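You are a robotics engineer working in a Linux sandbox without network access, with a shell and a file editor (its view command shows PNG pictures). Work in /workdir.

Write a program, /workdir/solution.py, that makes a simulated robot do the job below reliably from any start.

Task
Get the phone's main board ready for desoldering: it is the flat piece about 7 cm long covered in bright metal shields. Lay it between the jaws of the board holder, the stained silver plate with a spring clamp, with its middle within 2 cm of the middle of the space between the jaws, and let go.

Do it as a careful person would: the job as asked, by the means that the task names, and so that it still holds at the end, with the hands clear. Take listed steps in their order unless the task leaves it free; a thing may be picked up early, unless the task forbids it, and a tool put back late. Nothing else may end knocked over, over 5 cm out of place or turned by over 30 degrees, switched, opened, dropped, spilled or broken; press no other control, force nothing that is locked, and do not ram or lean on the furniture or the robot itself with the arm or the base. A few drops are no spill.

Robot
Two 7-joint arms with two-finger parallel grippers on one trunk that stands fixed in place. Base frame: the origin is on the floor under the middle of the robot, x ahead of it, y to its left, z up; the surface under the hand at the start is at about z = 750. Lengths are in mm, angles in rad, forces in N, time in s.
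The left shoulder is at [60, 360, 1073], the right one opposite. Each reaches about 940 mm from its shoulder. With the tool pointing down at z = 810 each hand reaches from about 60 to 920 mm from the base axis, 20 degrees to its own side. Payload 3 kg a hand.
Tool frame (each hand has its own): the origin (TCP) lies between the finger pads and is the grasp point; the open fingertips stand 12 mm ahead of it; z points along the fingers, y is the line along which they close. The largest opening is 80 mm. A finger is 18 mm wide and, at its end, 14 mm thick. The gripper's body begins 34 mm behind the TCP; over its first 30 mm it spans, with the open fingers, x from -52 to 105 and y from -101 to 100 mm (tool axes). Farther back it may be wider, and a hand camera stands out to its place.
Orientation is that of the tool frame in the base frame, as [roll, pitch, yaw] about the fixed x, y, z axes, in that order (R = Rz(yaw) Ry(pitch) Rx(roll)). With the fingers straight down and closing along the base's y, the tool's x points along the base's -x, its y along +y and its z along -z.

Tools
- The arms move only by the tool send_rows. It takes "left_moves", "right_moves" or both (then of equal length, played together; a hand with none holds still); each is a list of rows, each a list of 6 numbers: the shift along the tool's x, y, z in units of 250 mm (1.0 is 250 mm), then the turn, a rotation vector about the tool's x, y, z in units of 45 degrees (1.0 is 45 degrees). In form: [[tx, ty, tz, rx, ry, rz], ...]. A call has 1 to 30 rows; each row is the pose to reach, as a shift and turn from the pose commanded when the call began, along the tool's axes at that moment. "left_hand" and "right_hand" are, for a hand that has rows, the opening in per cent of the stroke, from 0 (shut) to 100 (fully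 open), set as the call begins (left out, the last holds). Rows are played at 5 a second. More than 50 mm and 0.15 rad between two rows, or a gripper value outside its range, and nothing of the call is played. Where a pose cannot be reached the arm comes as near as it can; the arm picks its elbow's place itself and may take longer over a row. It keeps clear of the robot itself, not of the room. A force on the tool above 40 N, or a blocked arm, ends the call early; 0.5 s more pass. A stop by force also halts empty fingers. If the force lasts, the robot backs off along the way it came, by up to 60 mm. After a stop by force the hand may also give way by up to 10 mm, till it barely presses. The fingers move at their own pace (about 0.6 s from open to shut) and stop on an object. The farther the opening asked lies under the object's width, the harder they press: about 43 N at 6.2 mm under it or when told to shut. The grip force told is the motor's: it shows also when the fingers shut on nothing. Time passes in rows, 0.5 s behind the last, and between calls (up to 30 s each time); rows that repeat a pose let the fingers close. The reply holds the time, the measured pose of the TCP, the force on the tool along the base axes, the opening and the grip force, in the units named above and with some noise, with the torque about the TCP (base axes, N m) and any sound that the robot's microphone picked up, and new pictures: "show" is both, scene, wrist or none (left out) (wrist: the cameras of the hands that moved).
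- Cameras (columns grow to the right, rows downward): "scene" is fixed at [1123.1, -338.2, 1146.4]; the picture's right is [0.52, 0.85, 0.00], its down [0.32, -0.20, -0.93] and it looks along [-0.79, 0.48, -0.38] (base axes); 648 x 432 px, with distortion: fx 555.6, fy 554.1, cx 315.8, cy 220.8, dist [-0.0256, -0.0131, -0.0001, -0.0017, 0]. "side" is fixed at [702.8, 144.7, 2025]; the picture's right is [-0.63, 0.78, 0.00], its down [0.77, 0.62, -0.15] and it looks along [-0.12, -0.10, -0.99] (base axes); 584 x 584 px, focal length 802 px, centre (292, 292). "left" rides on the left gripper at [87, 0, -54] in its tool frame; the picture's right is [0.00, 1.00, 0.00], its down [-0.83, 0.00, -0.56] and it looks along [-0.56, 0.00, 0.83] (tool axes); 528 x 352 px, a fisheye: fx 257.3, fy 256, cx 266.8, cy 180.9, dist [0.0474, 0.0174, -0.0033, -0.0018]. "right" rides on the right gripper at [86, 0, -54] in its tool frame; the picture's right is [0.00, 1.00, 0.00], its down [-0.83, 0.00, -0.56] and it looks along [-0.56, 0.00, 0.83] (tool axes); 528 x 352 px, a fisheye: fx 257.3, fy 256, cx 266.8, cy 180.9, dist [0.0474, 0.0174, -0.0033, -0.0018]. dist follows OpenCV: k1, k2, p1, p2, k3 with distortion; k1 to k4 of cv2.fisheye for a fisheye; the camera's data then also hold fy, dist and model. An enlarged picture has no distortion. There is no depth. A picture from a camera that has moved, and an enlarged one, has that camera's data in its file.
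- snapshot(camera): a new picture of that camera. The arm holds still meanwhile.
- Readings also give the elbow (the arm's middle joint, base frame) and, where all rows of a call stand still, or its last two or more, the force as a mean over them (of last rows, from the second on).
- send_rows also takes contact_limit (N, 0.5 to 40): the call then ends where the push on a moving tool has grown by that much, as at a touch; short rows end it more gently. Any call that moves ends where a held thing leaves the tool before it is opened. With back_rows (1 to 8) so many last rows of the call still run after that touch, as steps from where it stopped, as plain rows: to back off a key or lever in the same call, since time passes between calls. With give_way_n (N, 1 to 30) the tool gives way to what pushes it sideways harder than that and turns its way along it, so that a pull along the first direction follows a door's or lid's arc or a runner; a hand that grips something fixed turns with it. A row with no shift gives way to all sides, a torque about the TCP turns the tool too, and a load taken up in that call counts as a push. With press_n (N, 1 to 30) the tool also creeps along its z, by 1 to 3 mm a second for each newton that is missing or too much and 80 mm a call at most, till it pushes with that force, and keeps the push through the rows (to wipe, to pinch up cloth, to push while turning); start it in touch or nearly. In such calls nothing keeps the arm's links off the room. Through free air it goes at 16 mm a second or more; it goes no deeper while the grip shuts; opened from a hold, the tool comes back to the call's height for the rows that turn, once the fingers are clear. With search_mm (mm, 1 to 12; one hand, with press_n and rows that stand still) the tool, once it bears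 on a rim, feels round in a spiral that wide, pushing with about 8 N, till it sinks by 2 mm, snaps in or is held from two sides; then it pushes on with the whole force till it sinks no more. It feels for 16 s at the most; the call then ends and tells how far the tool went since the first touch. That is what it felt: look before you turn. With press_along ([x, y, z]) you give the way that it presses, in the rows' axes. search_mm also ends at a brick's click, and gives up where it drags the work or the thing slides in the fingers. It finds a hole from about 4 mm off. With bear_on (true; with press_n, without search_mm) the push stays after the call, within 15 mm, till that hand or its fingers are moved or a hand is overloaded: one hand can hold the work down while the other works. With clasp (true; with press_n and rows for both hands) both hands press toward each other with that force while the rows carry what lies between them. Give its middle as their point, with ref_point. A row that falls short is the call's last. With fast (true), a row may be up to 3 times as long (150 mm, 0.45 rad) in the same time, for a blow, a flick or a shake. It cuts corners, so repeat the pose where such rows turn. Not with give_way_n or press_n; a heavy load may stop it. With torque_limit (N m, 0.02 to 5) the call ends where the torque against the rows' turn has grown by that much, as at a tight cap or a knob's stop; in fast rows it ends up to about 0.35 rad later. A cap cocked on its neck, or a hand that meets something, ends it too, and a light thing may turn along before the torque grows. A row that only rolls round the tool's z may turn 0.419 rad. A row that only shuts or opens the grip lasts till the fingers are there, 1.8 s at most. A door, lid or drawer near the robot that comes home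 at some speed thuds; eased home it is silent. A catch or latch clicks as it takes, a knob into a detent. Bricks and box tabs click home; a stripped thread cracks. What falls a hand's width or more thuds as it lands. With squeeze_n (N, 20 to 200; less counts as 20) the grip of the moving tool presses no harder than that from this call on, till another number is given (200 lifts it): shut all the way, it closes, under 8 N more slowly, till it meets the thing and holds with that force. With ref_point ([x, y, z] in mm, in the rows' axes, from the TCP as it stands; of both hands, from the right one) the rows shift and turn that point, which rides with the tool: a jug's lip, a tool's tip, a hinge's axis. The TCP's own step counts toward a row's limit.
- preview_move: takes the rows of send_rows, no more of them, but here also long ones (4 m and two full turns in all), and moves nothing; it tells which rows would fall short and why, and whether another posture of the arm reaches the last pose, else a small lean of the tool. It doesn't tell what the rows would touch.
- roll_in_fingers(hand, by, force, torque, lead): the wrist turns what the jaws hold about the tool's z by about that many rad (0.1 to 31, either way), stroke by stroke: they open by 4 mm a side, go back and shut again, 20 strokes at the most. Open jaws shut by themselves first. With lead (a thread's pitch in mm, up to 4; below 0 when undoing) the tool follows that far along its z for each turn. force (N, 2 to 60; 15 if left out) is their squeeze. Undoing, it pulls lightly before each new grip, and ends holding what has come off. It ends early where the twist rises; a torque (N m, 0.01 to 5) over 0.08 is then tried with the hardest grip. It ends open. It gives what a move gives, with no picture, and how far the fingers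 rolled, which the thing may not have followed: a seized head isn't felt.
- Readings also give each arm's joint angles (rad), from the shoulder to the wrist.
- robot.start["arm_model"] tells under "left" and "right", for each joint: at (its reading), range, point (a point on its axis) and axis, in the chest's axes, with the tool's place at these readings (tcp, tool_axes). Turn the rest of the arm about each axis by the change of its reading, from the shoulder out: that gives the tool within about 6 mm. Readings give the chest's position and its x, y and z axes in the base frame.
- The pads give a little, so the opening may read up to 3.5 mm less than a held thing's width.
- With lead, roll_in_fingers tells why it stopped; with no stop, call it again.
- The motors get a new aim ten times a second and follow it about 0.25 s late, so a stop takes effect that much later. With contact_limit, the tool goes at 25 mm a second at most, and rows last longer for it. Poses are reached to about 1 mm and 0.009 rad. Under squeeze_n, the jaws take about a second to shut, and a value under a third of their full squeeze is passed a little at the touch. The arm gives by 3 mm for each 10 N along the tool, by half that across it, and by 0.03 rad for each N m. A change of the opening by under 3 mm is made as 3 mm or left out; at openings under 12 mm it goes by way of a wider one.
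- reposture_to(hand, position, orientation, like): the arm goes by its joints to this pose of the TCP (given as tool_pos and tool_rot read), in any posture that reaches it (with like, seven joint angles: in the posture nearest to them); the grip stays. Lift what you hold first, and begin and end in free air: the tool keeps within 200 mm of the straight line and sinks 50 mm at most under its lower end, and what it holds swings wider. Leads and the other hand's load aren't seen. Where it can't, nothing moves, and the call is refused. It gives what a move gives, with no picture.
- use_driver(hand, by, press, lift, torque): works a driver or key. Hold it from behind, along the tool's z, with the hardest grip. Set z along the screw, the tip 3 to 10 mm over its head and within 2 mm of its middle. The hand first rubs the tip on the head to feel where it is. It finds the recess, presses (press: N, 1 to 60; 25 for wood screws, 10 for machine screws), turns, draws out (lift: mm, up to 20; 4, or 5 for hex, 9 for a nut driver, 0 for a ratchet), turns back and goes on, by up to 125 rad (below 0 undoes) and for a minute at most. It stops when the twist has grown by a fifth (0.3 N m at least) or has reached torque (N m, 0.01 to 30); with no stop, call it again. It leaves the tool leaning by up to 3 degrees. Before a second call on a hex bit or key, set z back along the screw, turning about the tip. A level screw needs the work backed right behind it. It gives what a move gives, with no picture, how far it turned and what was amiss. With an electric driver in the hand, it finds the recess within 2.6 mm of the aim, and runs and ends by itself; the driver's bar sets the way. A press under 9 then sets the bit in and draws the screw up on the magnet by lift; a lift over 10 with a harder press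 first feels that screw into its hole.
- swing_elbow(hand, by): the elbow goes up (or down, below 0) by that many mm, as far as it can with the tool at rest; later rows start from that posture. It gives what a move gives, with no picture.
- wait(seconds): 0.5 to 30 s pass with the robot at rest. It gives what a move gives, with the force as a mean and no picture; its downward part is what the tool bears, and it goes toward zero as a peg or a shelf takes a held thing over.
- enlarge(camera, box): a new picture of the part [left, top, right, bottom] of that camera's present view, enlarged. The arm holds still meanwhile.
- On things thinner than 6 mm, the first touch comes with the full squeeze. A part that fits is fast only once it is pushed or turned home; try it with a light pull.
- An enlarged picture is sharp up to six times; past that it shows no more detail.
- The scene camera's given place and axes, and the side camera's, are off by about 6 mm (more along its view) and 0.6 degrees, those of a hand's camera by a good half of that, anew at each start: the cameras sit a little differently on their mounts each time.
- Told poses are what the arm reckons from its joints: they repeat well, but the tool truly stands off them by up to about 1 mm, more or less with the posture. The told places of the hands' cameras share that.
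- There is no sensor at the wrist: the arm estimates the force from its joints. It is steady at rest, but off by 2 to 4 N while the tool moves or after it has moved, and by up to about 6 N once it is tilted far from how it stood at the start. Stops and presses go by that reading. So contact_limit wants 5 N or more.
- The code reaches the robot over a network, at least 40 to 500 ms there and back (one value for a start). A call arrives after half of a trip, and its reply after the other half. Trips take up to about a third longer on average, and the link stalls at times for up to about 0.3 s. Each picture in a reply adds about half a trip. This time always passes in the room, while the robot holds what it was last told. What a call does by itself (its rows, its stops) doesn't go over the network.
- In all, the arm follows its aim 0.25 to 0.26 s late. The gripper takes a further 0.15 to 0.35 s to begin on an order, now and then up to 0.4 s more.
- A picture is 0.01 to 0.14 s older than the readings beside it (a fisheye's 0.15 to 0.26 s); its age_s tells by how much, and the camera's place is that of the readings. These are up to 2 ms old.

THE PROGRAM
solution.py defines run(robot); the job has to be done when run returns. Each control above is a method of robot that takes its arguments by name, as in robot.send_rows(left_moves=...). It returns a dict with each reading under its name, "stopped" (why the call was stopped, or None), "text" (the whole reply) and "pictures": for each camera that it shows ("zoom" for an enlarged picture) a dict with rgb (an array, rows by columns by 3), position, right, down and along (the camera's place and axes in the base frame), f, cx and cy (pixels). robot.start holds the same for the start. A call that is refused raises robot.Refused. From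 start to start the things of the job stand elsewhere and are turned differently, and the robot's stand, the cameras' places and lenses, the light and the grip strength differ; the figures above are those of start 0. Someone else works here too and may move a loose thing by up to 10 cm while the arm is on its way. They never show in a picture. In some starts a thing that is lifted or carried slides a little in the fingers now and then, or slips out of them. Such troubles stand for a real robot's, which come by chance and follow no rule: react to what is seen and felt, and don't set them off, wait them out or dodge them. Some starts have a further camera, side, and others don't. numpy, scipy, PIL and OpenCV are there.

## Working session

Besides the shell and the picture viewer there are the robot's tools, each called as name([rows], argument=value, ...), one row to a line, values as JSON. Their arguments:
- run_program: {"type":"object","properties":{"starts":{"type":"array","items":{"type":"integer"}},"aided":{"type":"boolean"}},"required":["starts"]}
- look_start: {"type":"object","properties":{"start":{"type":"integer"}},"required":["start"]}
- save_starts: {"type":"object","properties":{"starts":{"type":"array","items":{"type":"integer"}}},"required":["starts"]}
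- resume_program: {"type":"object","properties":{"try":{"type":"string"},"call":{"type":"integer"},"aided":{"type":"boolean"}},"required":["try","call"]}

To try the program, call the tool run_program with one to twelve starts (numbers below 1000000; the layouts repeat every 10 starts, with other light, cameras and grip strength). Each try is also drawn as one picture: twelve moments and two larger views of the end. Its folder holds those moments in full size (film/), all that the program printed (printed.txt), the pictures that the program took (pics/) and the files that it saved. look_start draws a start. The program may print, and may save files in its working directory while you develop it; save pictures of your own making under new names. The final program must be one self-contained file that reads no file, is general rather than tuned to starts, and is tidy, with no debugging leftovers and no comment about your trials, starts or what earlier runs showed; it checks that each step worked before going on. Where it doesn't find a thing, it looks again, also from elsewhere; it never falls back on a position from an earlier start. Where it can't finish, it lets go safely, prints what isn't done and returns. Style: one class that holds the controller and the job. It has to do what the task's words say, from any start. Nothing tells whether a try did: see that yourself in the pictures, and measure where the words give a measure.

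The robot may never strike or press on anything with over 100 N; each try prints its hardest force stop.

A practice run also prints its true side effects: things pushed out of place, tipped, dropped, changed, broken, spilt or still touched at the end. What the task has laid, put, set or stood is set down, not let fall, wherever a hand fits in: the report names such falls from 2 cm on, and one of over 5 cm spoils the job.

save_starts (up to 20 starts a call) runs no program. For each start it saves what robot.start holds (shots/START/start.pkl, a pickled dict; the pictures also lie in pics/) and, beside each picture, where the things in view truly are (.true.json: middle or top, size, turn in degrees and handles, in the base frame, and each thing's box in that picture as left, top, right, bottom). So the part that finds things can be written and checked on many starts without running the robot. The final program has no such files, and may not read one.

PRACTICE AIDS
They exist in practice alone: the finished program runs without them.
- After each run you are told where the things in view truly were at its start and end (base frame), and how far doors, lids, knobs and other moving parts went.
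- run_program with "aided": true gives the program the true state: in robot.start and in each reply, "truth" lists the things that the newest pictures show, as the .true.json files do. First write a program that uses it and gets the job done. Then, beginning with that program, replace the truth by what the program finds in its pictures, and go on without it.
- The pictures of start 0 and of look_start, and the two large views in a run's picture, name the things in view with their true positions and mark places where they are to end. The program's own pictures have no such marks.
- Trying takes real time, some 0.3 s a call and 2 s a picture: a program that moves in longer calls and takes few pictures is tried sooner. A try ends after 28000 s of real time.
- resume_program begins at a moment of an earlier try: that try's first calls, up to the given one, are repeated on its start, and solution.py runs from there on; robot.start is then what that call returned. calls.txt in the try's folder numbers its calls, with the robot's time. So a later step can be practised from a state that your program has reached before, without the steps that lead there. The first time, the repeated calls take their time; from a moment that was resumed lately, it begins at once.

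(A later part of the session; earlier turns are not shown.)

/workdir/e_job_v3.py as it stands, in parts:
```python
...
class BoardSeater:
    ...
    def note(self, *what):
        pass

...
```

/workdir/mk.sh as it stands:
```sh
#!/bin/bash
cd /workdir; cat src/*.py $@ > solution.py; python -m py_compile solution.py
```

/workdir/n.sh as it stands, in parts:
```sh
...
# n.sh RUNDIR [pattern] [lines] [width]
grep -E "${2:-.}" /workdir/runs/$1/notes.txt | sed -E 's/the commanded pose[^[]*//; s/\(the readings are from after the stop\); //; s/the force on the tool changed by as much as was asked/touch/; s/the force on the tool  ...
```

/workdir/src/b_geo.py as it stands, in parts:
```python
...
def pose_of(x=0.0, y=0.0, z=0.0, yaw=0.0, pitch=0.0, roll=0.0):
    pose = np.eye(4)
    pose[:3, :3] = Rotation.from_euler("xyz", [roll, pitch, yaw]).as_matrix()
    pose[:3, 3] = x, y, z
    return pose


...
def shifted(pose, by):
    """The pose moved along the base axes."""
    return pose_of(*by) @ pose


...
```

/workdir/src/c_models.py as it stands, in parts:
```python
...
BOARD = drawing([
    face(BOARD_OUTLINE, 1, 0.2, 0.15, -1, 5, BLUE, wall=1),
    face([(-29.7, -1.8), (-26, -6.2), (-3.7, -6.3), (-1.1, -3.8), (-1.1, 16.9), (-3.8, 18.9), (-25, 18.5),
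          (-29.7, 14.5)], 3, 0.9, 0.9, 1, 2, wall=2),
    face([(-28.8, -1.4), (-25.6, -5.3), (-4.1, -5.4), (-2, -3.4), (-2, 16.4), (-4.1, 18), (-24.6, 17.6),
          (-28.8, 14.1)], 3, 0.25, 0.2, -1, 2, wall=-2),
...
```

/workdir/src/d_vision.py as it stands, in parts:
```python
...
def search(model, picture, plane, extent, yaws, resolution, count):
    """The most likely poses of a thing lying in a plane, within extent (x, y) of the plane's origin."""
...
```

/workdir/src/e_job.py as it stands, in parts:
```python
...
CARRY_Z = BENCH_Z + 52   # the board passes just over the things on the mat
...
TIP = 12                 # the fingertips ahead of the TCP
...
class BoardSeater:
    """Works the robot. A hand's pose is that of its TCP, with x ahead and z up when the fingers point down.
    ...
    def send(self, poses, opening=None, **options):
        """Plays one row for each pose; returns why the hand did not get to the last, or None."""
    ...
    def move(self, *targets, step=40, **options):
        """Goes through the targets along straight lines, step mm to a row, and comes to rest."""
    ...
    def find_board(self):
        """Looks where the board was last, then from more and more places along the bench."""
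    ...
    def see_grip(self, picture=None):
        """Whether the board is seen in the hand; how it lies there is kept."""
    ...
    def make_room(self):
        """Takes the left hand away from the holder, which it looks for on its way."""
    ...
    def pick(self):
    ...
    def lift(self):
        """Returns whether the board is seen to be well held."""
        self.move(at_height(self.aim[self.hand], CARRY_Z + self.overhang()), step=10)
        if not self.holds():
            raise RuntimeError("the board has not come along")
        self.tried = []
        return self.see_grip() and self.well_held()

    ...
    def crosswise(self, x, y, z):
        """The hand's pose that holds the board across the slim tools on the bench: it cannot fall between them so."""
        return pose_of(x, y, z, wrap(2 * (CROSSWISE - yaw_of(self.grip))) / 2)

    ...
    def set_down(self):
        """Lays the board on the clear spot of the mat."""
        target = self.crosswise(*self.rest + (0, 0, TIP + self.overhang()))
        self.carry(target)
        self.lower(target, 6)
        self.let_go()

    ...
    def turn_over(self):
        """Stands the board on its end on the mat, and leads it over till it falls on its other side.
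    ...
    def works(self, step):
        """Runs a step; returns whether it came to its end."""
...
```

```bash
cd /workdir && cat > sl.py <<'EOF'
import glob,re,numpy as np
P=re.compile(r'\[(-?[\d.]+) (-?[\d.]+) (-?[\d.]+) y(-?[\d.]+) p(-?[\d.]+) r(-?[\d.]+)\]')
holds=0; out=[]
for f in sorted(glob.glob('runs/0[123]*/notes.txt')):
    run=f.split('/')[1]
    if int(run[:3])<17 or run[:3] in('025','026'): continue
    last=None;t0=None; first=None
    for l in open(f):
        w=l.split()
        if len(w)<3: continue
        t=float(w[0])
        if w[2]=='way': last=None; first=None
        if w[2]=='grip' and float(w[3])>0.4:
            g=np.array(P.search(l).groups(),float)
            if last is None: first=g; t0=t
            elif np.abs(g[:3]-last[:3]).max()>1.5: print(run,t,'dt',round(t-t0),'slide',(g-last).round(1),'from',last[:3])
            last=g
        if 'left the tool' in l and 'STOP' in l and last is not None:
            out.append((run,round(t-t0),last[2])); last=None
print(len(out)); print(' '.join(f"{r[4:].replace('start','')}:{d}s/{z:.0f}" for r,d,z in out))
EOF
python sl.py | cut -c1-2500
```

```text
017_start12 74.0 dt 44 slide [-0.6 -1.1  2.5  0.  -0.1  0.4] from [ -1.8  -0.2 -11.2]
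017_start12 76.8 dt 47 slide [ 0.5  0.  -2.8  0.  -0.6 -0.2] from [-2.4 -1.3 -8.7]
017_start15 77.0 dt 8 slide [ 4.9  0.  -0.4  0.8 -0.6 -0.6] from [ -4.3   2.8 -11.4]
017_start19 42.8 dt 3 slide [ 0.5 -0.1 -4.8  0.   0.5  0.2] from [-2.  -1.9 -6.6]
019_start0 35.2 dt 3 slide [ 0.3 -0.1 -2.6  0.1  0.4  0.1] from [-2.4  0.1 -9.4]
019_start0 82.0 dt 3 slide [ 0.6  0.1 -5.2  0.1  0.4  0.6] from [-3.1 -2.  -7.4]
019_start4 616.4 dt 6 slide [ 3.1  0.  -0.2  0.3 -0.4  0.5] from [-1.8 -1.3 -9. ]
019_start7 32.6 dt 3 slide [ 0.  -0.1 -5.7  0.   0.4  0. ] from [-2.5 -1.5 -5.4]
020_start7 34.1 dt 3 slide [ 0.   0.1 -5.7  0.   0.5 -0.1] from [-2.2 -1.7 -5.3]
020_start9 65.1 dt 3 slide [ 0.2 -0.2  3.4  0.   0.3  0.1] from [ -2.2  -3.2 -15.3]
021_start3 49.9 dt 3 slide [ 0.   2.7 -0.1  0.1  0.  -0.2] from [ -1.5  -2.8 -13. ]
021_start5 48.9 dt 3 slide [-0.3 -4.3 -1.5 -0.4  0.6 -0.7] from [ -3.1  -2.2 -12.8]
021_start9 52.2 dt 3 slide [-0.1  3.7 -0.3  0.   0.5 -0.1] from [ -1.6  -3.6 -12.2]
022_start18 40.2 dt 3 slide [ 0.3 -7.  -1.1 -0.2  0.2  1.1] from [ -2.9   0.6 -13.1]
022_start4 286.2 dt 2 slide [ 4.8 -1.1 -0.8 -0.3 -3.1 -0.5] from [ -2.4   0.9 -11.7]
022_start9 72.2 dt 3 slide [ 0.8  3.6 -0.1  0.   0.6  0. ] from [ -2.4  -3.3 -11.8]
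023_start22 99.8 dt 3 slide [ 0.1  3.2  0.4  0.1  0.  -0.1] from [ -1.4  -3.1 -12.4]
023_start22 105.3 dt 8 slide [ 6.1  0.3 -0.9  1.   0.5  2.1] from [ -1.3   0.1 -12. ]
023_start23 105.1 dt 10 slide [ 5.3 -0.3 -0.1  0.6  0.   0.2] from [ -1.8  -0.1 -11.5]
023_start26 98.7 dt 3 slide [-0.1  3.   0.4  0.1  0.1 -0.3] from [ -2.3  -2.9 -12.4]
023_start26 104.4 dt 9 slide [-1.6 -0.2  0.3 -0.1  0.1  0.2] from [ -2.4   0.1 -12. ]
027_start31 42.4 dt 2 slide [ 0.3 -1.6  0.2  0.   0.2  0. ] from [ -3.6   1.8 -12.4]
027_start32 47.2 dt 9 slide [ 3.3 -0.8 -0.4  1.2 -0.8  0.5] from [ -2.1  -0.1 -12.1]
030_start33 98.2 dt 3 slide [ 0.3 -2.1 -0.5 -0.1  0.   0.1] from [ -0.7   1.8 -12.7]
031_start40 99.1 dt 2 slide [-0.1  3.8  0.2 -0.1  0.   0.3] from [ -2.2  -4.  -13.2]
031_start41 41.6 dt 2 slide [ 0.2  2.4  0.  -0.1  0.5  0. ] from [ -1.6  -2.1 -11.9]
031_start42 61.0 dt 2 slide [ 0.5 -2.  -0.6 -0.1  0.5  0. ] from [ -2.8   1.9 -11.7]
031_start45 41.6 dt 2 slide [-0.1  2.8  0.4  0.1  0.  -0.4] from [ -1.1  -2.7 -12.1]
031_start46 47.6 dt 3 slide [ 3.5  4.8  0.2 -0.3  0.1  0.3] from [ -2.3  -4.5 -12.1]
031_start47 44.4 dt 3 slide [0.4 4.  0.1 0.  0.4 0. ] from [ -1.6  -3.9 -12.5]
031_start48 176.3 dt 8 slide [ 4.9  0.3 -0.1  0.7 -0.2  0.4] from [ -2.1   0.2 -11.7]
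031_start49 57.7 dt 3 slide [ 0.3 -3.1 -0.1  0.1  0.5  0.1] from [ -2.7   3.2 -12.5]
43
12:50s/-12 12:2s/-15 12:2s/-16 13:1s/-10 15:2s/-16 16:2s/-11 0:6s/-13 4:4s/-12 4:4s/-12 5:5s/-13 7:2s/-13 7:2s/-13 1:5s/-9 1:6s/-12 1:5s/-13 1:2s/-14 4:2s/-12 4:8s/-13 4:6s/-12 4:6s/-13 4:20s/-9 23:2s/-12 23:5s/-12 24:2s/-13 25:2s/-13 25:11s/-13 28:2s/-12 30:2s/-13 31:4s/-13 41:6s/-12 41:5s/-12 42:7s/-12 42:6s/-11 42:5s/-13 42:2s/-15 42:2s/-14 44:2s/-13 47:8s/-12 48:2s/-12 48:5s/-13 48:6s/-12 48:11s/-12 49:6s/-13
```

```bash
cd /workdir && cat > x11.py <<'EOF'


def run(robot):
    s = BoardSeater(robot)
    s.make_room(); s.hand = 'right'; s.find_board()
    for i in range(8):
        def one():
            s.find_board()
            if s.side is not BOARD: s.turn_over(); return
            s.pick()
            s.note('HOLD', i, s.reply['right_grasp_force'], s.grip)
            s.lift()
            base = s.crosswise(*s.rest[:2], CARRY_Z)
            for k in range(4):
                s.move(shifted(base, (30, 30, 0)), shifted(base, (-30, -30, 0)), shifted(base, (30, 30, 0)), base, step=45)
                s.see_grip()
            s.set_down()
            s.note('HOLD done')
        if not s.works(one): s.works(s.recover)
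EOF
./mk.sh dev.py x11.py
```

```text
(no output)
```

run_program(starts=[48,42,45], aided=true)

```text
start 48: the program ran to its end; ended at 263 s after 164 calls; force stops 0; side effects: none; picture: runs/032_start48/film.png
truly, at the start (base frame, mm): phone main board middle [616.0, -245.0, 754.0], turned -90.0 degrees; holder jaws top [543.0, 215.0, 772.0], turned -64.0 degrees; ring light thumbscrew middle [538.0, 357.0, 971.0], turned to -0.0 degrees (shut 0.0, open 360.0); focus knob middle [661.0, 324.0, 965.0], turned to -0.2 degrees (shut -300.0, open 300.0); zoom knob middle [522.0, 377.0, 997.0], turned to 0.0 degrees (shut 0.0, open 270.0); microscope head middle [562.0, 400.0, 1048.0], slid to -0.0 (shut -20.0, open 20.0); holder jaw middle [569.0, 228.0, 771.0], slid to -3.0 (shut -3.0, open 8.0); copper wick end middle [550.0, 256.0, 765.0], turned to 0.0 degrees (shut -60.0, open 60.0); board holder middle [560.0, 223.0, 769.0], turned -64.0 degrees; copper wick middle middle [540.0, 269.0, 764.0], turned to 0.2 degrees (shut -60.0, open 60.0); solder paste jar middle [566.0, 320.0, 775.0], turned 10.0 degrees; copper wick root middle [528.0, 281.0, 763.0], turned to 2.2 degrees (shut -60.0, open 60.0); solder wick spool middle [511.0, 305.0, 764.0], turned -90.0 degrees; glue tube cap middle [666.0, 226.0, 776.0], turned 174.0 degrees; black screwdriver middle [644.0, 234.0, 768.0], turned -174.0 degrees; soldering iron middle [471.0, 255.0, 764.0], turned 180.0 degrees
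truly, at the end (base frame, mm): phone main board middle [577.0, -215.0, 754.0], turned -123.0 degrees; holder jaws top [543.0, 215.0, 772.0], turned -64.0 degrees; plastic pry pick middle [545.0, -100.0, 753.0], turned -90.0 degrees; stencil case middle [512.0, -100.0, 754.0], turned -90.0 degrees; phone battery middle [617.0, -80.0, 760.0], turned -91.0 degrees; opened phone middle [629.0, -82.0, 757.0], turned -91.0 degrees; marker pen middle [703.0, -128.0, 757.0], turned -1.0 degrees; earpiece speaker middle [554.0, -52.0, 754.0], turned -89.0 degrees; flux syringe cap middle [529.0, -40.0, 762.0], turned 118.0 degrees; flux syringe middle [562.0, -22.0, 762.0], turned 118.0 degrees; marker pen cap middle [703.0, -78.0, 757.0], turned -1.0 degrees; purple screwdriver middle [721.0, -97.0, 757.0], turned 2.0 degrees; grey screwdriver middle [528.0, -7.0, 761.0], turned 125.0 degrees; vibration motor middle [681.0, -43.0, 754.0], turned -90.0 degrees; tweezers arm middle [727.0, -89.0, 757.0], turned to -0.0 degrees (shut 0.0, open 3.0); tweezers middle [727.0, -82.0, 754.0], turned -177.0 degrees
truly, parts that move: ring light thumbscrew turns from 0 (shut) to 360 (open) degrees: -0 at the start, -0 to -0 on the way, -0 at the end; focus knob turns from -300 (shut) to 300 (open) degrees: -0.2 at the start, -0.2 to -0.2 on the way, -0.2 at the end; zoom knob turns from 0 (shut) to 270 (open) degrees: 0 at the start, 0 to 0 on the way, 0 at the end; microscope head slides from -20 (shut) to 20 (open) mm: -0 at the start, -0 to -0 on the way, -0 at the end; holder jaw slides from -3 (shut) to 8 (open) mm: -3 at the start, -3 to -3 on the way, -3 at the end; copper wick end turns from -60 (shut) to 60 (open) degrees: 0 at the start, 0 to 0 on the way, 0 at the end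; copper wick middle turns from -60 (shut) to 60 (open) degrees: 0.2 at the start, 0.2 to 0.2 on the way, 0.2 at the end; copper wick root turns from -60 (shut) to 60 (open) degrees: 2.2 at the start, 2.2 to 2.2 on the way, 2.2 at the end

start 42: the program ran to its end; ended at 295 s after 174 calls; force stops 0; side effects: none; picture: runs/032_start42/film.png
truly, at the start (base frame, mm): phone main board middle [607.0, -195.0, 754.0], turned -90.0 degrees; holder jaws top [543.0, 265.0, 772.0], turned -64.0 degrees; ring light thumbscrew middle [538.0, 407.0, 971.0], turned to -0.0 degrees (shut 0.0, open 360.0); zoom knob middle [522.0, 427.0, 997.0], turned to 0.0 degrees (shut 0.0, open 270.0); microscope head middle [562.0, 450.0, 1048.0], slid to -0.0 (shut -20.0, open 20.0); focus knob middle [661.0, 374.0, 965.0], turned to -0.2 degrees (shut -300.0, open 300.0); soldering iron middle [471.0, 305.0, 764.0], turned 180.0 degrees; holder jaw middle [569.0, 278.0, 771.0], slid to -3.0 (shut -3.0, open 8.0); board holder middle [560.0, 273.0, 769.0], turned -64.0 degrees; solder wick spool middle [511.0, 355.0, 764.0], turned -90.0 degrees; solder paste jar middle [566.0, 370.0, 775.0], turned 10.0 degrees; black screwdriver middle [644.0, 284.0, 768.0], turned -174.0 degrees; stencil case middle [512.0, -50.0, 754.0], turned -90.0 degrees; glue tube cap middle [666.0, 276.0, 776.0], turned 174.0 degrees; plastic pry pick middle [545.0, -50.0, 753.0], turned -90.0 degrees; green chip middle [608.0, 394.0, 761.0], turned -94.0 degrees
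truly, at the end (base frame, mm): phone main board middle [606.0, -143.0, 754.0], turned -130.0 degrees; holder jaws top [543.0, 265.0, 772.0], turned -64.0 degrees; plastic pry pick middle [545.0, -50.0, 753.0], turned -90.0 degrees; stencil case middle [512.0, -50.0, 754.0], turned -90.0 degrees; phone battery middle [617.0, -30.0, 760.0], turned -91.0 degrees; opened phone middle [629.0, -32.0, 757.0], turned -91.0 degrees; marker pen middle [703.0, -78.0, 757.0], turned -1.0 degrees; earpiece speaker middle [554.0, -2.0, 754.0], turned -89.0 degrees; steel dipping dish middle [705.0, -310.0, 764.0], turned -90.0 degrees; marker pen cap middle [703.0, -28.0, 757.0], turned -1.0 degrees; flux syringe cap middle [529.0, 10.0, 762.0], turned 118.0 degrees; purple screwdriver middle [721.0, -47.0, 757.0], turned 2.0 degrees; tweezers arm middle [727.0, -39.0, 757.0], turned to -0.0 degrees (shut 0.0, open 3.0); tweezers middle [727.0, -32.0, 754.0], turned -177.0 degrees; flux syringe middle [562.0, 28.0, 762.0], turned 118.0 degrees; vibration motor middle [681.0, 7.0, 754.0], turned -90.0 degrees
truly, parts that move: ring light thumbscrew turns from 0 (shut) to 360 (open) degrees: -0 at the start, -0 to -0 on the way, -0 at the end; zoom knob turns from 0 (shut) to 270 (open) degrees: 0 at the start, 0 to 0 on the way, 0 at the end; microscope head slides from -20 (shut) to 20 (open) mm: -0 at the start, -0 to -0 on the way, -0 at the end; focus knob turns from -300 (shut) to 300 (open) degrees: -0.2 at the start, -0.2 to -0.2 on the way, -0.2 at the end; holder jaw slides from -3 (shut) to 8 (open) mm: -3 at the start, -3 to -3 on the way, -3 at the end; plate temperature dial turns from 0 (shut) to 270 (open) degrees: 0 at the start, 0 to 0 on the way, 0 at the end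; copper wick root turns from -60 (shut) to 60 (open) degrees: 2.2 at the start, 2.2 to 2.2 on the way, 2.2 at the end; copper wick middle turns from -60 (shut) to 60 (open) degrees: 0.2 at the start, 0.2 to 0.2 on the way, 0.2 at the end

start 45: the program ran to its end; ended at 311 s after 204 calls; force stops 1, the hardest at 40 N; side effects: none; picture: runs/032_start45/film.png
truly, at the start (base frame, mm): phone main board middle [543.0, -255.0, 754.0], turned -90.0 degrees; holder jaws top [493.0, 215.0, 772.0], turned -64.0 degrees; focus knob middle [611.0, 324.0, 965.0], turned to -0.2 degrees (shut -300.0, open 300.0); alcohol bottle cap middle [647.0, 12.0, 868.0], turned -138.0 degrees; black screwdriver middle [594.0, 234.0, 768.0], turned -174.0 degrees; glue tube cap middle [616.0, 226.0, 776.0], turned 174.0 degrees; holder jaw middle [519.0, 228.0, 771.0], slid to -3.0 (shut -3.0, open 8.0); ring light thumbscrew middle [488.0, 357.0, 971.0], turned to -0.0 degrees (shut 0.0, open 360.0); board holder middle [510.0, 223.0, 769.0], turned -64.0 degrees; crumpled tissue middle [550.0, 90.0, 760.0]; charging socket middle [617.0, 117.0, 754.0], turned -90.0 degrees; clear dust cap middle [681.0, 169.0, 771.0], turned -85.0 degrees; steel pry card middle [646.0, 135.0, 753.0], turned -89.0 degrees; fingerprint key middle [617.0, 83.0, 754.0], turned -90.0 degrees; copper wick end middle [500.0, 256.0, 765.0], turned to 0.0 degrees (shut -60.0, open 60.0); loudspeaker module middle [646.0, 92.0, 754.0], turned -90.0 degrees
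truly, at the end (base frame, mm): phone main board middle [534.0, -204.0, 754.0], turned -130.0 degrees; holder jaws top [493.0, 215.0, 772.0], turned -64.0 degrees; plastic pry pick middle [495.0, -100.0, 753.0], turned -90.0 degrees; phone battery middle [567.0, -80.0, 760.0], turned -91.0 degrees; opened phone middle [579.0, -82.0, 757.0], turned -91.0 degrees; stencil case middle [462.0, -100.0, 754.0], turned -90.0 degrees; marker pen middle [653.0, -128.0, 757.0], turned -1.0 degrees; earpiece speaker middle [504.0, -52.0, 754.0], turned -89.0 degrees; flux syringe cap middle [479.0, -40.0, 762.0], turned 118.0 degrees; marker pen cap middle [653.0, -78.0, 757.0], turned -1.0 degrees; purple screwdriver middle [671.0, -97.0, 757.0], turned 2.0 degrees; flux syringe middle [512.0, -22.0, 762.0], turned 118.0 degrees; tweezers arm middle [677.0, -89.0, 757.0], turned to -0.0 degrees (shut 0.0, open 3.0); tweezers middle [677.0, -82.0, 754.0], turned -177.0 degrees; vibration motor middle [631.0, -43.0, 754.0], turned -90.0 degrees; zoom knob middle [472.0, 377.0, 997.0], turned to 0.0 degrees (shut 0.0, open 270.0)
truly, parts that move: focus knob turns from -300 (shut) to 300 (open) degrees: -0.2 at the start, -0.2 to -0.2 on the way, -0.2 at the end; holder jaw slides from -3 (shut) to 8 (open) mm: -3 at the start, -3 to -3 on the way, -3 at the end; ring light thumbscrew turns from 0 (shut) to 360 (open) degrees: -0 at the start, -0 to -0 on the way, -0 at the end; copper wick end turns from -60 (shut) to 60 (open) degrees: 0 at the start, 0 to 0 on the way, 0 at the end; zoom knob turns from 0 (shut) to 270 (open) degrees: 0 at the start, 0 to 0 on the way, 0 at the end; microscope head slides from -20 (shut) to 20 (open) mm: -0 at the start, -0 to -0 on the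 way, -0 at the end; copper wick root turns from -60 (shut) to 60 (open) degrees: 2.2 at the start, 2.2 to 2.2 on the way, 2.2 at the end; tweezers arm turns from 0 (shut) to 3 (open) degrees: -0 at the start, -0 to -0 on the way, -0 at the end
```

```bash
cd /workdir && for s in 48 42 45; do echo "== $s"; grep -E "HOLD|grip|left the tool \(|STOP.*left the|FAIL" runs/032_start$s/notes.txt | sed -E 's/ B\[.*//; s/ H\[.*//; s/^([0-9]+)\.[0-9] r /\1 /; s/grip 0\.[0-9]+ \[([-0-9.]+) [-0-9.]+ ([-0-9.]+) y[-0-9.]+ p([-0-9.]+).*/(\1,\2)/; s/STOP.*row ([0-9]+).*left the tool[^[]*\[[-0-9.]+ [-0-9.]+ ([0-9]+).*/DROP row \1 z\2/; s/^[0-9]+ \(/(/; s/\[.*//' | grep -v "FAIL one stopped" | awk '/HOLD [0-9]/{printf "\n"} {printf "%s ", $0} END{print ""}' | cut -c1-170; done
```

```text
== 48
(-2.4,-12.7) 
41 HOLD 0 31.40  (-2.3,-12.7) 47 DROP row 11 z804 (-2.5,-12.4) 
68 HOLD 1 31.30  (-1.8,-12.5) 73 DROP row 6 z804 (-1.2,-12.4) 
94 HOLD 2 32.00  (-1.3,-12.6) 99 DROP row 4 z805 (-2.2,-12.8) 
119 HOLD 3 31.80  121 DROP row 6 z806 (-1.7,-13.1) 
141 HOLD 4 31.30  143 DROP row 2 z777 (-2.6,-11.7) 
163 HOLD 5 31.80  (-2.5,-12.0) (-2.8,-12.0) (-2.7,-12.0) (2.3,-12.6) (8.9,-12.8) 189 HOLD done  (-2.8,-12.1) 
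206 HOLD 6 31.90  (-2.4,-12.1) (-2.3,-12.2) (-2.4,-12.4) (-2.4,-12.4) (-2.5,-12.2) 232 HOLD done  (-1.4,-12.0) 
248 HOLD 7 31.10  (-1.7,-11.7) (1.5,-12.4) (1.5,-12.5) 259 DROP row 8 z804 
== 42
(-3.6,-12.8) 
44 HOLD 0 40.90  47 DROP row 7 z806 (-2.2,-12.0) 
68 HOLD 1 40.90  (-2.1,-12.1) (-2.3,-12.2) (-2.3,-11.9) (-2.7,-12.0) (-2.4,-12.2) 96 HOLD done  (-1.4,-13.1) 
113 HOLD 2 41.50  115 DROP row 2 z778 (-2.4,-11.9) 
137 HOLD 3 40.90  (-2.3,-11.7) (-2.3,-11.8) (3.1,-12.3) (3.1,-12.5) (3.4,-12.4) 164 HOLD done  181 DROP row 4 z766 (-2.0,-14.0) 
185 HOLD 4 41.00  (-2.5,-14.0) (-2.4,-14.3) (-2.4,-14.2) (-2.3,-14.5) (-1.8,-14.3) 213 HOLD done  (-1.4,-12.9) 
230 HOLD 5 41.60  232 DROP row 2 z780 (-2.4,-12.6) 
253 HOLD 6 41.80  (-2.0,-13.0) (-2.1,-12.7) (-2.2,-12.7) 264 DROP row 7 z804 (-3.1,-12.4) 
286 HOLD 7 40.50  (-2.9,-13.0) 290 DROP row 3 z804 
== 45
13 FAIL one the board has moved  (-1.7,-11.6) 
44 HOLD 1 21.90  (-1.8,-11.1) (-1.2,-11.1) (-1.3,-11.1) (-1.5,-11.1) (-1.4,-11.3) 70 HOLD done  (-3.1,-11.5) 
85 HOLD 2 21.80  (-2.6,-12.0) (-2.6,-11.4) (-2.3,-11.2) (-2.5,-11.7) (-2.6,-11.7) 109 HOLD done  (-1.9,-12.0) 
125 HOLD 3 21.50  (-2.1,-12.0) (-1.9,-11.8) (-1.7,-11.9) (-1.7,-11.8) (-1.8,-11.7) 150 HOLD done  (-3.5,-11.4) 
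166 HOLD 4 22.40  (-3.1,-11.6) (-2.9,-11.7) (-2.9,-11.7) (-3.2,-11.9) (-3.1,-11.9) 190 HOLD done  (-2.6,-12.4) 
206 HOLD 5 22.00  (-2.5,-12.2) (-2.6,-12.2) (-2.3,-12.2) (-2.5,-12.4) (-2.5,-12.6) 231 HOLD done  (-2.6,-12.3) 
246 HOLD 6 22.20  (-2.3,-12.4) (-2.2,-12.4) (-2.2,-12.5) (-2.4,-12.5) (-2.3,-12.6) 271 HOLD done  (-2.6,-11.5) 
287 HOLD 7 22.40  (-2.2,-11.5) (-2.2,-11.7) (-2.0,-11.8) (-2.1,-11.5) (-2.0,-11.5) 310 HOLD done  
```

```bash
cd /workdir && cat > x12.py <<'EOF'


def run(robot):
    s = BoardSeater(robot)
    s.make_room(); s.hand = 'right'; s.find_board()
    s.send([s.aim['right']] * 2, squeeze_n=20)
    for i in range(8):
        def one():
            s.find_board()
            if s.side is not BOARD: s.turn_over(); return
            s.pick()
            s.note('HOLD', i, s.reply['right_grasp_force'], s.grip)
            s.lift()
            base = s.crosswise(*s.rest[:2], CARRY_Z)
            for k in range(4):
                s.move(shifted(base, (30, 30, 0)), shifted(base, (-30, -30, 0)), shifted(base, (30, 30, 0)), base, step=45)
                s.see_grip()
            s.set_down()
            s.note('HOLD done')
        if not s.works(one): s.works(s.recover)
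EOF
./mk.sh dev.py x12.py; cat > h.sh <<'EOF'
#!/bin/bash
grep -E "HOLD|grip|left the tool \(|STOP.*left the|FAIL" /workdir/runs/$1/notes.txt | sed -E 's/ B\[.*//; s/ H\[.*//; s/^([0-9]+)\.[0-9] r /\1 /; s/grip 0\.[0-9]+ \[([-0-9.]+) [-0-9.]+ ([-0-9.]+) y[-0-9.]+ p([-0-9]+).*/(\1,\2,\3)/; s/STOP.*row ([0-9]+).*left the tool[^[]*\[[-0-9.]+ [-0-9.]+ ([0-9]+).*/DROP row \1 z\2/; s/^[0-9]+ \(/(/; s/\[.*//' | grep -v "FAIL one stopped" | awk '/HOLD [0-9]/{printf "\n"} {printf "%s ", $0} END{print ""}' | cut -c1-${2:-170}
EOF
chmod +x h.sh
```

```text
(no output)
```

run_program(starts=[48,42], aided=true)

```text
start 48: the program ran to its end; ended at 278 s after 171 calls; force stops 0; side effects: none; picture: runs/033_start48/film.png
truly, at the start (base frame, mm): phone main board middle [616.0, -245.0, 754.0], turned -90.0 degrees; holder jaws top [543.0, 215.0, 772.0], turned -64.0 degrees; ring light thumbscrew middle [538.0, 357.0, 971.0], turned to -0.0 degrees (shut 0.0, open 360.0); focus knob middle [661.0, 324.0, 965.0], turned to -0.2 degrees (shut -300.0, open 300.0); zoom knob middle [522.0, 377.0, 997.0], turned to 0.0 degrees (shut 0.0, open 270.0); microscope head middle [562.0, 400.0, 1048.0], slid to -0.0 (shut -20.0, open 20.0); holder jaw middle [569.0, 228.0, 771.0], slid to -3.0 (shut -3.0, open 8.0); copper wick end middle [550.0, 256.0, 765.0], turned to 0.0 degrees (shut -60.0, open 60.0); board holder middle [560.0, 223.0, 769.0], turned -64.0 degrees; copper wick middle middle [540.0, 269.0, 764.0], turned to 0.2 degrees (shut -60.0, open 60.0); solder paste jar middle [566.0, 320.0, 775.0], turned 10.0 degrees; copper wick root middle [528.0, 281.0, 763.0], turned to 2.2 degrees (shut -60.0, open 60.0); solder wick spool middle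 [511.0, 305.0, 764.0], turned -90.0 degrees; glue tube cap middle [666.0, 226.0, 776.0], turned 174.0 degrees; black screwdriver middle [644.0, 234.0, 768.0], turned -174.0 degrees; soldering iron middle [471.0, 255.0, 764.0], turned 180.0 degrees
truly, at the end (base frame, mm): phone main board middle [603.0, -170.0, 754.0], turned -137.0 degrees; holder jaws top [543.0, 215.0, 772.0], turned -64.0 degrees; plastic pry pick middle [545.0, -100.0, 753.0], turned -90.0 degrees; stencil case middle [512.0, -100.0, 754.0], turned -90.0 degrees; phone battery middle [617.0, -80.0, 760.0], turned -91.0 degrees; opened phone middle [629.0, -82.0, 757.0], turned -91.0 degrees; earpiece speaker middle [554.0, -52.0, 754.0], turned -89.0 degrees; marker pen middle [703.0, -128.0, 757.0], turned -1.0 degrees; flux syringe cap middle [529.0, -40.0, 762.0], turned 118.0 degrees; flux syringe middle [562.0, -22.0, 762.0], turned 118.0 degrees; grey screwdriver middle [528.0, -7.0, 761.0], turned 125.0 degrees; marker pen cap middle [703.0, -78.0, 757.0], turned -1.0 degrees; steel dipping dish middle [705.0, -360.0, 764.0], turned -90.0 degrees; purple screwdriver middle [721.0, -97.0, 757.0], turned 2.0 degrees; vibration motor middle [681.0, -43.0, 754.0], turned -90.0 degrees; tweezers arm middle [727.0, -89.0, 757.0], turned to -0.0 degrees (shut 0.0, open 3.0)
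truly, parts that move: ring light thumbscrew turns from 0 (shut) to 360 (open) degrees: -0 at the start, -0 to -0 on the way, -0 at the end; focus knob turns from -300 (shut) to 300 (open) degrees: -0.2 at the start, -0.2 to -0.2 on the way, -0.2 at the end; zoom knob turns from 0 (shut) to 270 (open) degrees: 0 at the start, 0 to 0 on the way, 0 at the end; microscope head slides from -20 (shut) to 20 (open) mm: -0 at the start, -0 to -0 on the way, -0 at the end; holder jaw slides from -3 (shut) to 8 (open) mm: -3 at the start, -3 to -3 on the way, -3 at the end; copper wick end turns from -60 (shut) to 60 (open) degrees: 0 at the start, 0 to 0 on the way, 0 at the end; copper wick middle turns from -60 (shut) to 60 (open) degrees: 0.2 at the start, 0.2 to 0.2 on the way, 0.2 at the end; copper wick root turns from -60 (shut) to 60 (open) degrees: 2.2 at the start, 2.2 to 2.2 on the way, 2.2 at the end

start 42: the program ran to its end; ended at 260 s after 150 calls; force stops 0; side effects: none; picture: runs/033_start42/film.png
truly, at the start (base frame, mm): phone main board middle [607.0, -195.0, 754.0], turned -90.0 degrees; holder jaws top [543.0, 265.0, 772.0], turned -64.0 degrees; ring light thumbscrew middle [538.0, 407.0, 971.0], turned to -0.0 degrees (shut 0.0, open 360.0); zoom knob middle [522.0, 427.0, 997.0], turned to 0.0 degrees (shut 0.0, open 270.0); microscope head middle [562.0, 450.0, 1048.0], slid to -0.0 (shut -20.0, open 20.0); focus knob middle [661.0, 374.0, 965.0], turned to -0.2 degrees (shut -300.0, open 300.0); soldering iron middle [471.0, 305.0, 764.0], turned 180.0 degrees; holder jaw middle [569.0, 278.0, 771.0], slid to -3.0 (shut -3.0, open 8.0); board holder middle [560.0, 273.0, 769.0], turned -64.0 degrees; solder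 wick spool middle [511.0, 355.0, 764.0], turned -90.0 degrees; solder paste jar middle [566.0, 370.0, 775.0], turned 10.0 degrees; black screwdriver middle [644.0, 284.0, 768.0], turned -174.0 degrees; stencil case middle [512.0, -50.0, 754.0], turned -90.0 degrees; glue tube cap middle [666.0, 276.0, 776.0], turned 174.0 degrees; plastic pry pick middle [545.0, -50.0, 753.0], turned -90.0 degrees; green chip middle [608.0, 394.0, 761.0], turned -94.0 degrees
truly, at the end (base frame, mm): phone main board middle [606.0, -169.0, 754.0], turned -130.0 degrees; holder jaws top [543.0, 265.0, 772.0], turned -64.0 degrees; plastic pry pick middle [545.0, -50.0, 753.0], turned -90.0 degrees; stencil case middle [512.0, -50.0, 754.0], turned -90.0 degrees; opened phone middle [629.0, -32.0, 757.0], turned -91.0 degrees; phone battery middle [617.0, -29.0, 760.0], turned -91.0 degrees; marker pen middle [703.0, -78.0, 757.0], turned -1.0 degrees; earpiece speaker middle [554.0, -2.0, 754.0], turned -89.0 degrees; steel dipping dish middle [705.0, -310.0, 764.0], turned -90.0 degrees; marker pen cap middle [703.0, -28.0, 757.0], turned -1.0 degrees; flux syringe cap middle [529.0, 10.0, 762.0], turned 118.0 degrees; purple screwdriver middle [721.0, -47.0, 757.0], turned 2.0 degrees; tweezers arm middle [727.0, -39.0, 757.0], turned to -0.0 degrees (shut 0.0, open 3.0); tweezers middle [727.0, -32.0, 754.0], turned -177.0 degrees; flux syringe middle [562.0, 28.0, 762.0], turned 118.0 degrees; vibration motor middle [681.0, 7.0, 754.0], turned -90.0 degrees
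truly, parts that move: ring light thumbscrew turns from 0 (shut) to 360 (open) degrees: -0 at the start, -0 to -0 on the way, -0 at the end; zoom knob turns from 0 (shut) to 270 (open) degrees: 0 at the start, 0 to 0 on the way, 0 at the end; microscope head slides from -20 (shut) to 20 (open) mm: -0 at the start, -0 to -0 on the way, -0 at the end; focus knob turns from -300 (shut) to 300 (open) degrees: -0.2 at the start, -0.2 to -0.2 on the way, -0.2 at the end; holder jaw slides from -3 (shut) to 8 (open) mm: -3 at the start, -3 to -3 on the way, -3 at the end; plate temperature dial turns from 0 (shut) to 270 (open) degrees: 0 at the start, 0 to 0 on the way, 0 at the end; copper wick root turns from -60 (shut) to 60 (open) degrees: 2.2 at the start, 2.2 to 2.2 on the way, 2.2 at the end; tweezers arm turns from 0 (shut) to 3 (open) degrees: -0 at the start, -0 to -0 on the way, -0 at the end
```

```bash
cd /workdir && ./h.sh 033_start48; ./h.sh 033_start42
```

```text
(-1.2,-12.1,-0) 
43 HOLD 0 18.20  (-1.3,-12.5,-0) (-1.7,-12.4,-0) (-1.8,-12.6,-0) (-1.7,-12.7,-0) (-2.0,-12.6,-0) 71 HOLD done  (-1.0,-12.3,0) 
88 HOLD 1 17.90  (-1.2,-12.5,0) (1.8,-13.2,-0) (1.8,-13.3,-0) (1.8,-13.3,-0) (1.8,-13.6,-0) 114 HOLD done  (-2.0,-12.8,0) 
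131 HOLD 2 17.70  (-1.5,-12.3,0) (3.2,-13.5,-0) 138 DROP row 3 z805 (-1.9,-13.1,0) 
159 HOLD 3 17.70  (-1.7,-13.1,0) (-2.2,-13.2,0) 167 DROP row 6 z805 (-1.6,-12.7,0) 
188 HOLD 4 17.80  (-2.0,-12.4,0) (-1.8,-12.2,0) 195 DROP row 4 z804 (-1.8,-12.9,0) 
217 HOLD 5 17.30  218 DROP row 4 z794 (-2.3,-12.3,-0) 
240 HOLD 6 18.20  (-1.6,-12.0,0) (3.5,-13.0,-0) 248 DROP row 8 z805 (-1.6,-12.5,-0) 
269 HOLD 7 18.20  (-1.9,-12.5,-0) 274 DROP row 4 z805 
31 FAIL one the board has moved  59 FAIL one a finger has come down on something  (-16.0,-12.7,-1) 
82 HOLD 2 19.80  (-15.7,-12.8,-1) 87 DROP row 7 z804 (-2.3,-12.7,0) 
114 HOLD 3 20.50  (-2.0,-12.8,0) 119 DROP row 6 z805 (-2.2,-12.1,-0) 
142 HOLD 4 19.30  (-2.5,-12.2,-0) 147 DROP row 5 z805 (-1.6,-12.3,-0) 
170 HOLD 5 20.20  (-1.9,-12.0,-0) (-2.2,-12.1,-0) (1.7,-12.7,-1) (1.7,-12.7,-0) (1.8,-12.7,-0) 197 HOLD done  (-2.7,-11.9,-0) 
215 HOLD 6 20.00  (-2.3,-12.9,-3) (-2.1,-13.2,-3) (0.1,-13.5,-4) 227 DROP row 6 z804 (-1.6,-12.8,0) 
250 HOLD 7 19.40  (-1.9,-12.9,0) 255 DROP row 4 z805 
```

```bash
cd /workdir && cat > x13.py <<'EOF'


def deepen(s):
    spot = shifted(s.aim[s.hand], (0, 0, -TIP))
    def hand_at(z, lean):
        return spot @ pose_of(0, 0, z, pitch=lean) @ pose_of(0, 0, TIP)
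    for lean in (0.8, 0.8):
        s.move(hand_at(28, 0), hand_at(28, lean), step=12)
        s.move(hand_at(9 * np.sin(lean) + 0.5, lean), step=4)
        s.move(hand_at(24, lean), hand_at(24, -0.1), step=12)
        s.move(hand_at(1, -0.1), step=4)
        s.move(hand_at(8, 0), step=4)
        s.see_grip()


def run(robot):
    s = BoardSeater(robot)
    s.make_room(); s.hand = 'right'; s.find_board()
    for i in range(8):
        def one():
            s.find_board()
            if s.side is not BOARD: s.turn_over(); return
            s.pick()
            s.note('HOLD', i, s.reply['right_grasp_force'], s.grip)
            deepen(s)
            s.lift()
            base = s.crosswise(*s.rest[:2], CARRY_Z)
            for k in range(4):
                s.move(shifted(base, (30, 30, 0)), shifted(base, (-30, -30, 0)), shifted(base, (30, 30, 0)), base, step=45)
                s.see_grip()
            s.set_down()
            s.note('HOLD done')
        if not s.works(one): s.works(s.recover)
EOF
./mk.sh dev.py x13.py
```

```text
(no output)
```

run_program(starts=[48,45], aided=true)

```text
start 48: the program ran to its end; ended at 481 s after 273 calls; force stops 1, the hardest at 40 N; side effects: none; picture: runs/034_start48/film.png
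truly, at the start (base frame, mm): phone main board middle [616.0, -245.0, 754.0], turned -90.0 degrees; holder jaws top [543.0, 215.0, 772.0], turned -64.0 degrees; ring light thumbscrew middle [538.0, 357.0, 971.0], turned to -0.0 degrees (shut 0.0, open 360.0); focus knob middle [661.0, 324.0, 965.0], turned to -0.2 degrees (shut -300.0, open 300.0); zoom knob middle [522.0, 377.0, 997.0], turned to 0.0 degrees (shut 0.0, open 270.0); microscope head middle [562.0, 400.0, 1048.0], slid to -0.0 (shut -20.0, open 20.0); holder jaw middle [569.0, 228.0, 771.0], slid to -3.0 (shut -3.0, open 8.0); copper wick end middle [550.0, 256.0, 765.0], turned to 0.0 degrees (shut -60.0, open 60.0); board holder middle [560.0, 223.0, 769.0], turned -64.0 degrees; copper wick middle middle [540.0, 269.0, 764.0], turned to 0.2 degrees (shut -60.0, open 60.0); solder paste jar middle [566.0, 320.0, 775.0], turned 10.0 degrees; copper wick root middle [528.0, 281.0, 763.0], turned to 2.2 degrees (shut -60.0, open 60.0); solder wick spool middle [511.0, 305.0, 764.0], turned -90.0 degrees; glue tube cap middle [666.0, 226.0, 776.0], turned 174.0 degrees; black screwdriver middle [644.0, 234.0, 768.0], turned -174.0 degrees; soldering iron middle [471.0, 255.0, 764.0], turned 180.0 degrees
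truly, at the end (base frame, mm): phone main board middle [572.0, -209.0, 754.0], turned -130.0 degrees; holder jaws top [543.0, 215.0, 772.0], turned -64.0 degrees; plastic pry pick middle [545.0, -100.0, 753.0], turned -90.0 degrees; stencil case middle [512.0, -100.0, 754.0], turned -90.0 degrees; phone battery middle [617.0, -80.0, 760.0], turned -91.0 degrees; opened phone middle [629.0, -82.0, 757.0], turned -91.0 degrees; marker pen middle [703.0, -128.0, 757.0], turned -1.0 degrees; earpiece speaker middle [554.0, -52.0, 754.0], turned -89.0 degrees; flux syringe cap middle [529.0, -40.0, 762.0], turned 118.0 degrees; marker pen cap middle [703.0, -78.0, 757.0], turned -1.0 degrees; flux syringe middle [562.0, -22.0, 762.0], turned 118.0 degrees; purple screwdriver middle [721.0, -97.0, 757.0], turned 2.0 degrees; tweezers arm middle [727.0, -89.0, 757.0], turned to -0.0 degrees (shut 0.0, open 3.0); tweezers middle [727.0, -82.0, 754.0], turned -177.0 degrees; grey screwdriver middle [528.0, -7.0, 761.0], turned 125.0 degrees; vibration motor middle [681.0, -43.0, 754.0], turned -90.0 degrees
truly, parts that move: ring light thumbscrew turns from 0 (shut) to 360 (open) degrees: -0 at the start, -0 to -0 on the way, -0 at the end; focus knob turns from -300 (shut) to 300 (open) degrees: -0.2 at the start, -0.2 to -0.2 on the way, -0.2 at the end; zoom knob turns from 0 (shut) to 270 (open) degrees: 0 at the start, 0 to 0 on the way, 0 at the end; microscope head slides from -20 (shut) to 20 (open) mm: -0 at the start, -0 to -0 on the way, -0 at the end; holder jaw slides from -3 (shut) to 8 (open) mm: -3 at the start, -3 to -3 on the way, -3 at the end; copper wick end turns from -60 (shut) to 60 (open) degrees: 0 at the start, 0 to 0 on the way, 0 at the end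; copper wick middle turns from -60 (shut) to 60 (open) degrees: 0.2 at the start, 0.2 to 0.2 on the way, 0.2 at the end; copper wick root turns from -60 (shut) to 60 (open) degrees: 2.2 at the start, 2.2 to 2.2 on the way, 2.2 at the end

start 45: the program ran to its end; ended at 512 s after 300 calls; force stops 0; side effects: none; picture: runs/034_start45/film.png
truly, at the start (base frame, mm): phone main board middle [543.0, -255.0, 754.0], turned -90.0 degrees; holder jaws top [493.0, 215.0, 772.0], turned -64.0 degrees; focus knob middle [611.0, 324.0, 965.0], turned to -0.2 degrees (shut -300.0, open 300.0); alcohol bottle cap middle [647.0, 12.0, 868.0], turned -138.0 degrees; black screwdriver middle [594.0, 234.0, 768.0], turned -174.0 degrees; glue tube cap middle [616.0, 226.0, 776.0], turned 174.0 degrees; holder jaw middle [519.0, 228.0, 771.0], slid to -3.0 (shut -3.0, open 8.0); ring light thumbscrew middle [488.0, 357.0, 971.0], turned to -0.0 degrees (shut 0.0, open 360.0); board holder middle [510.0, 223.0, 769.0], turned -64.0 degrees; crumpled tissue middle [550.0, 90.0, 760.0]; charging socket middle [617.0, 117.0, 754.0], turned -90.0 degrees; clear dust cap middle [681.0, 169.0, 771.0], turned -85.0 degrees; steel pry card middle [646.0, 135.0, 753.0], turned -89.0 degrees; fingerprint key middle [617.0, 83.0, 754.0], turned -90.0 degrees; copper wick end middle [500.0, 256.0, 765.0], turned to 0.0 degrees (shut -60.0, open 60.0); loudspeaker module middle [646.0, 92.0, 754.0], turned -90.0 degrees
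truly, at the end (base frame, mm): phone main board middle [532.0, -204.0, 754.0], turned -131.0 degrees; holder jaws top [493.0, 215.0, 772.0], turned -64.0 degrees; plastic pry pick middle [495.0, -100.0, 753.0], turned -90.0 degrees; phone battery middle [567.0, -80.0, 760.0], turned -91.0 degrees; opened phone middle [579.0, -82.0, 757.0], turned -91.0 degrees; stencil case middle [462.0, -100.0, 754.0], turned -90.0 degrees; marker pen middle [653.0, -128.0, 757.0], turned -1.0 degrees; earpiece speaker middle [504.0, -52.0, 754.0], turned -89.0 degrees; flux syringe cap middle [479.0, -40.0, 762.0], turned 118.0 degrees; marker pen cap middle [653.0, -78.0, 757.0], turned -1.0 degrees; purple screwdriver middle [671.0, -97.0, 757.0], turned 2.0 degrees; tweezers arm middle [677.0, -89.0, 757.0], turned to -0.0 degrees (shut 0.0, open 3.0); flux syringe middle [512.0, -22.0, 762.0], turned 118.0 degrees; tweezers middle [677.0, -82.0, 754.0], turned -177.0 degrees; vibration motor middle [631.0, -43.0, 754.0], turned -90.0 degrees; zoom knob middle [472.0, 377.0, 997.0], turned to 0.0 degrees (shut 0.0, open 270.0)
truly, parts that move: focus knob turns from -300 (shut) to 300 (open) degrees: -0.2 at the start, -0.2 to -0.2 on the way, -0.2 at the end; holder jaw slides from -3 (shut) to 8 (open) mm: -3 at the start, -3 to -3 on the way, -3 at the end; ring light thumbscrew turns from 0 (shut) to 360 (open) degrees: -0 at the start, -0 to -0 on the way, -0 at the end; copper wick end turns from -60 (shut) to 60 (open) degrees: 0 at the start, 0 to 0 on the way, 0 at the end; zoom knob turns from 0 (shut) to 270 (open) degrees: 0 at the start, 0 to 0 on the way, 0 at the end; microscope head slides from -20 (shut) to 20 (open) mm: -0 at the start, -0 to -0 on the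 way, -0 at the end; copper wick root turns from -60 (shut) to 60 (open) degrees: 2.2 at the start, 2.2 to 2.2 on the way, 2.2 at the end; tweezers arm turns from 0 (shut) to 3 (open) degrees: -0 at the start, -0 to -0 on the way, -0 at the end
```

```bash
cd /workdir && ./h.sh 034_start48 200; ./h.sh 034_start45 200
```

```text
(-1.9,-12.3,-0) 
42 HOLD 0 31.80  45 DROP row 12 z789 (-1.7,-12.1,-0) 
67 HOLD 1 31.60  (2.0,-11.3,-2) (0.8,-10.2,-5) (4.0,-10.5,-5) (3.3,-10.5,-5) (10.9,-10.4,-3) (10.8,-10.6,-3) (10.9,-10.7,-3) 120 HOLD done  (-1.3,-12.9,0) 
137 HOLD 2 31.30  (-1.9,-11.8,-1) (-3.4,-10.0,-5) (-3.6,-10.1,-5) (-3.5,-10.1,-5) (-3.5,-10.1,-5) (-3.7,-10.2,-5) (-3.5,-10.3,-5) 188 HOLD done  (-2.7,-11.6,-0) 
205 HOLD 3 30.90  (-3.7,-10.1,-3) (-3.9,-9.5,-6) (-4.1,-9.3,-6) (-4.0,-9.6,-6) (-4.2,-9.4,-5) (-4.2,-9.4,-5) (-4.2,-9.5,-5) 255 HOLD done  (-1.8,-12.2,0) 
272 HOLD 4 31.80  (-3.5,-11.0,-2) (3.9,-9.8,-6) (3.7,-9.6,-6) (3.7,-9.4,-6) (6.7,-9.3,-6) (11.9,-9.6,-4) (11.9,-9.6,-4) 323 HOLD done  (-1.5,-12.0,-0) 
340 HOLD 5 31.40  (-2.9,-10.0,-3) (6.3,-9.4,-6) (6.5,-9.5,-6) (6.5,-9.4,-6) (6.3,-9.3,-6) (6.4,-9.4,-5) (6.5,-9.2,-5) 391 HOLD done  (-0.7,-12.0,-0) 
407 HOLD 6 31.80  (-1.8,-11.0,-4) (2.8,-9.3,-7) (2.7,-9.5,-7) (6.4,-9.7,-6) (11.5,-9.4,-5) (11.7,-9.3,-5) (11.2,-9.3,-5) 458 HOLD done  (-1.8,-12.5,0) 
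474 HOLD 7 31.70  476 DROP row 5 z792 
(-1.6,-12.0,-0) 
39 HOLD 0 22.30  (-3.8,-9.8,-3) (-5.0,-9.2,-5) (-5.1,-8.7,-5) (-4.9,-9.0,-5) (-4.7,-9.0,-5) (-4.7,-9.1,-5) (-4.8,-8.9,-5) 89 HOLD done  (-2.3,-11.8,-0) 
105 HOLD 1 22.50  (-3.7,-9.7,-3) (-4.3,-9.1,-5) (-4.4,-8.9,-5) (-4.6,-8.9,-5) (-4.8,-9.0,-5) (-4.8,-8.9,-5) (-4.8,-9.0,-5) 153 HOLD done  (-2.9,-11.9,-0) 
169 HOLD 2 21.90  (-3.9,-10.1,-2) (-4.8,-9.2,-4) (-5.1,-9.1,-4) (-5.3,-9.1,-4) (-5.2,-9.1,-4) (-5.1,-9.3,-4) (-5.1,-9.0,-4) 217 HOLD done  (-2.0,-12.8,-0) 
233 HOLD 3 21.80  (-2.6,-11.2,0) (-4.5,-10.0,-3) (-4.7,-9.8,-3) (-4.7,-10.0,-3) (-4.8,-9.8,-3) (-4.8,-9.8,-3) (-4.9,-9.6,-3) 281 HOLD done  (-2.6,-12.7,-0) 
297 HOLD 4 22.70  (-3.7,-10.8,-1) (-4.9,-9.4,-4) (-5.3,-9.2,-3) (-5.4,-9.3,-4) (-5.4,-9.3,-3) (-5.5,-9.4,-3) (-5.6,-9.3,-3) 345 HOLD done  (-1.9,-13.6,0) 
363 HOLD 5 25.10  374 DROP row 7 z768 (-9.5,-11.7,0) 
397 HOLD 6 19.60  (-9.4,-11.8,0) (-9.3,-11.8,0) (-9.3,-11.6,0) (-9.1,-11.6,0) (-9.0,-11.6,0) (-9.0,-11.7,0) (-9.3,-11.7,0) 445 HOLD done  (-2.0,-12.2,0) 
463 HOLD 7 22.40  (-2.6,-10.4,-1) (-4.1,-9.1,-4) (-4.5,-8.9,-4) (-4.4,-9.1,-4) (-4.4,-9.2,-4) (-4.3,-9.2,-4) (-4.5,-9.2,-4) 512 HOLD done  
```

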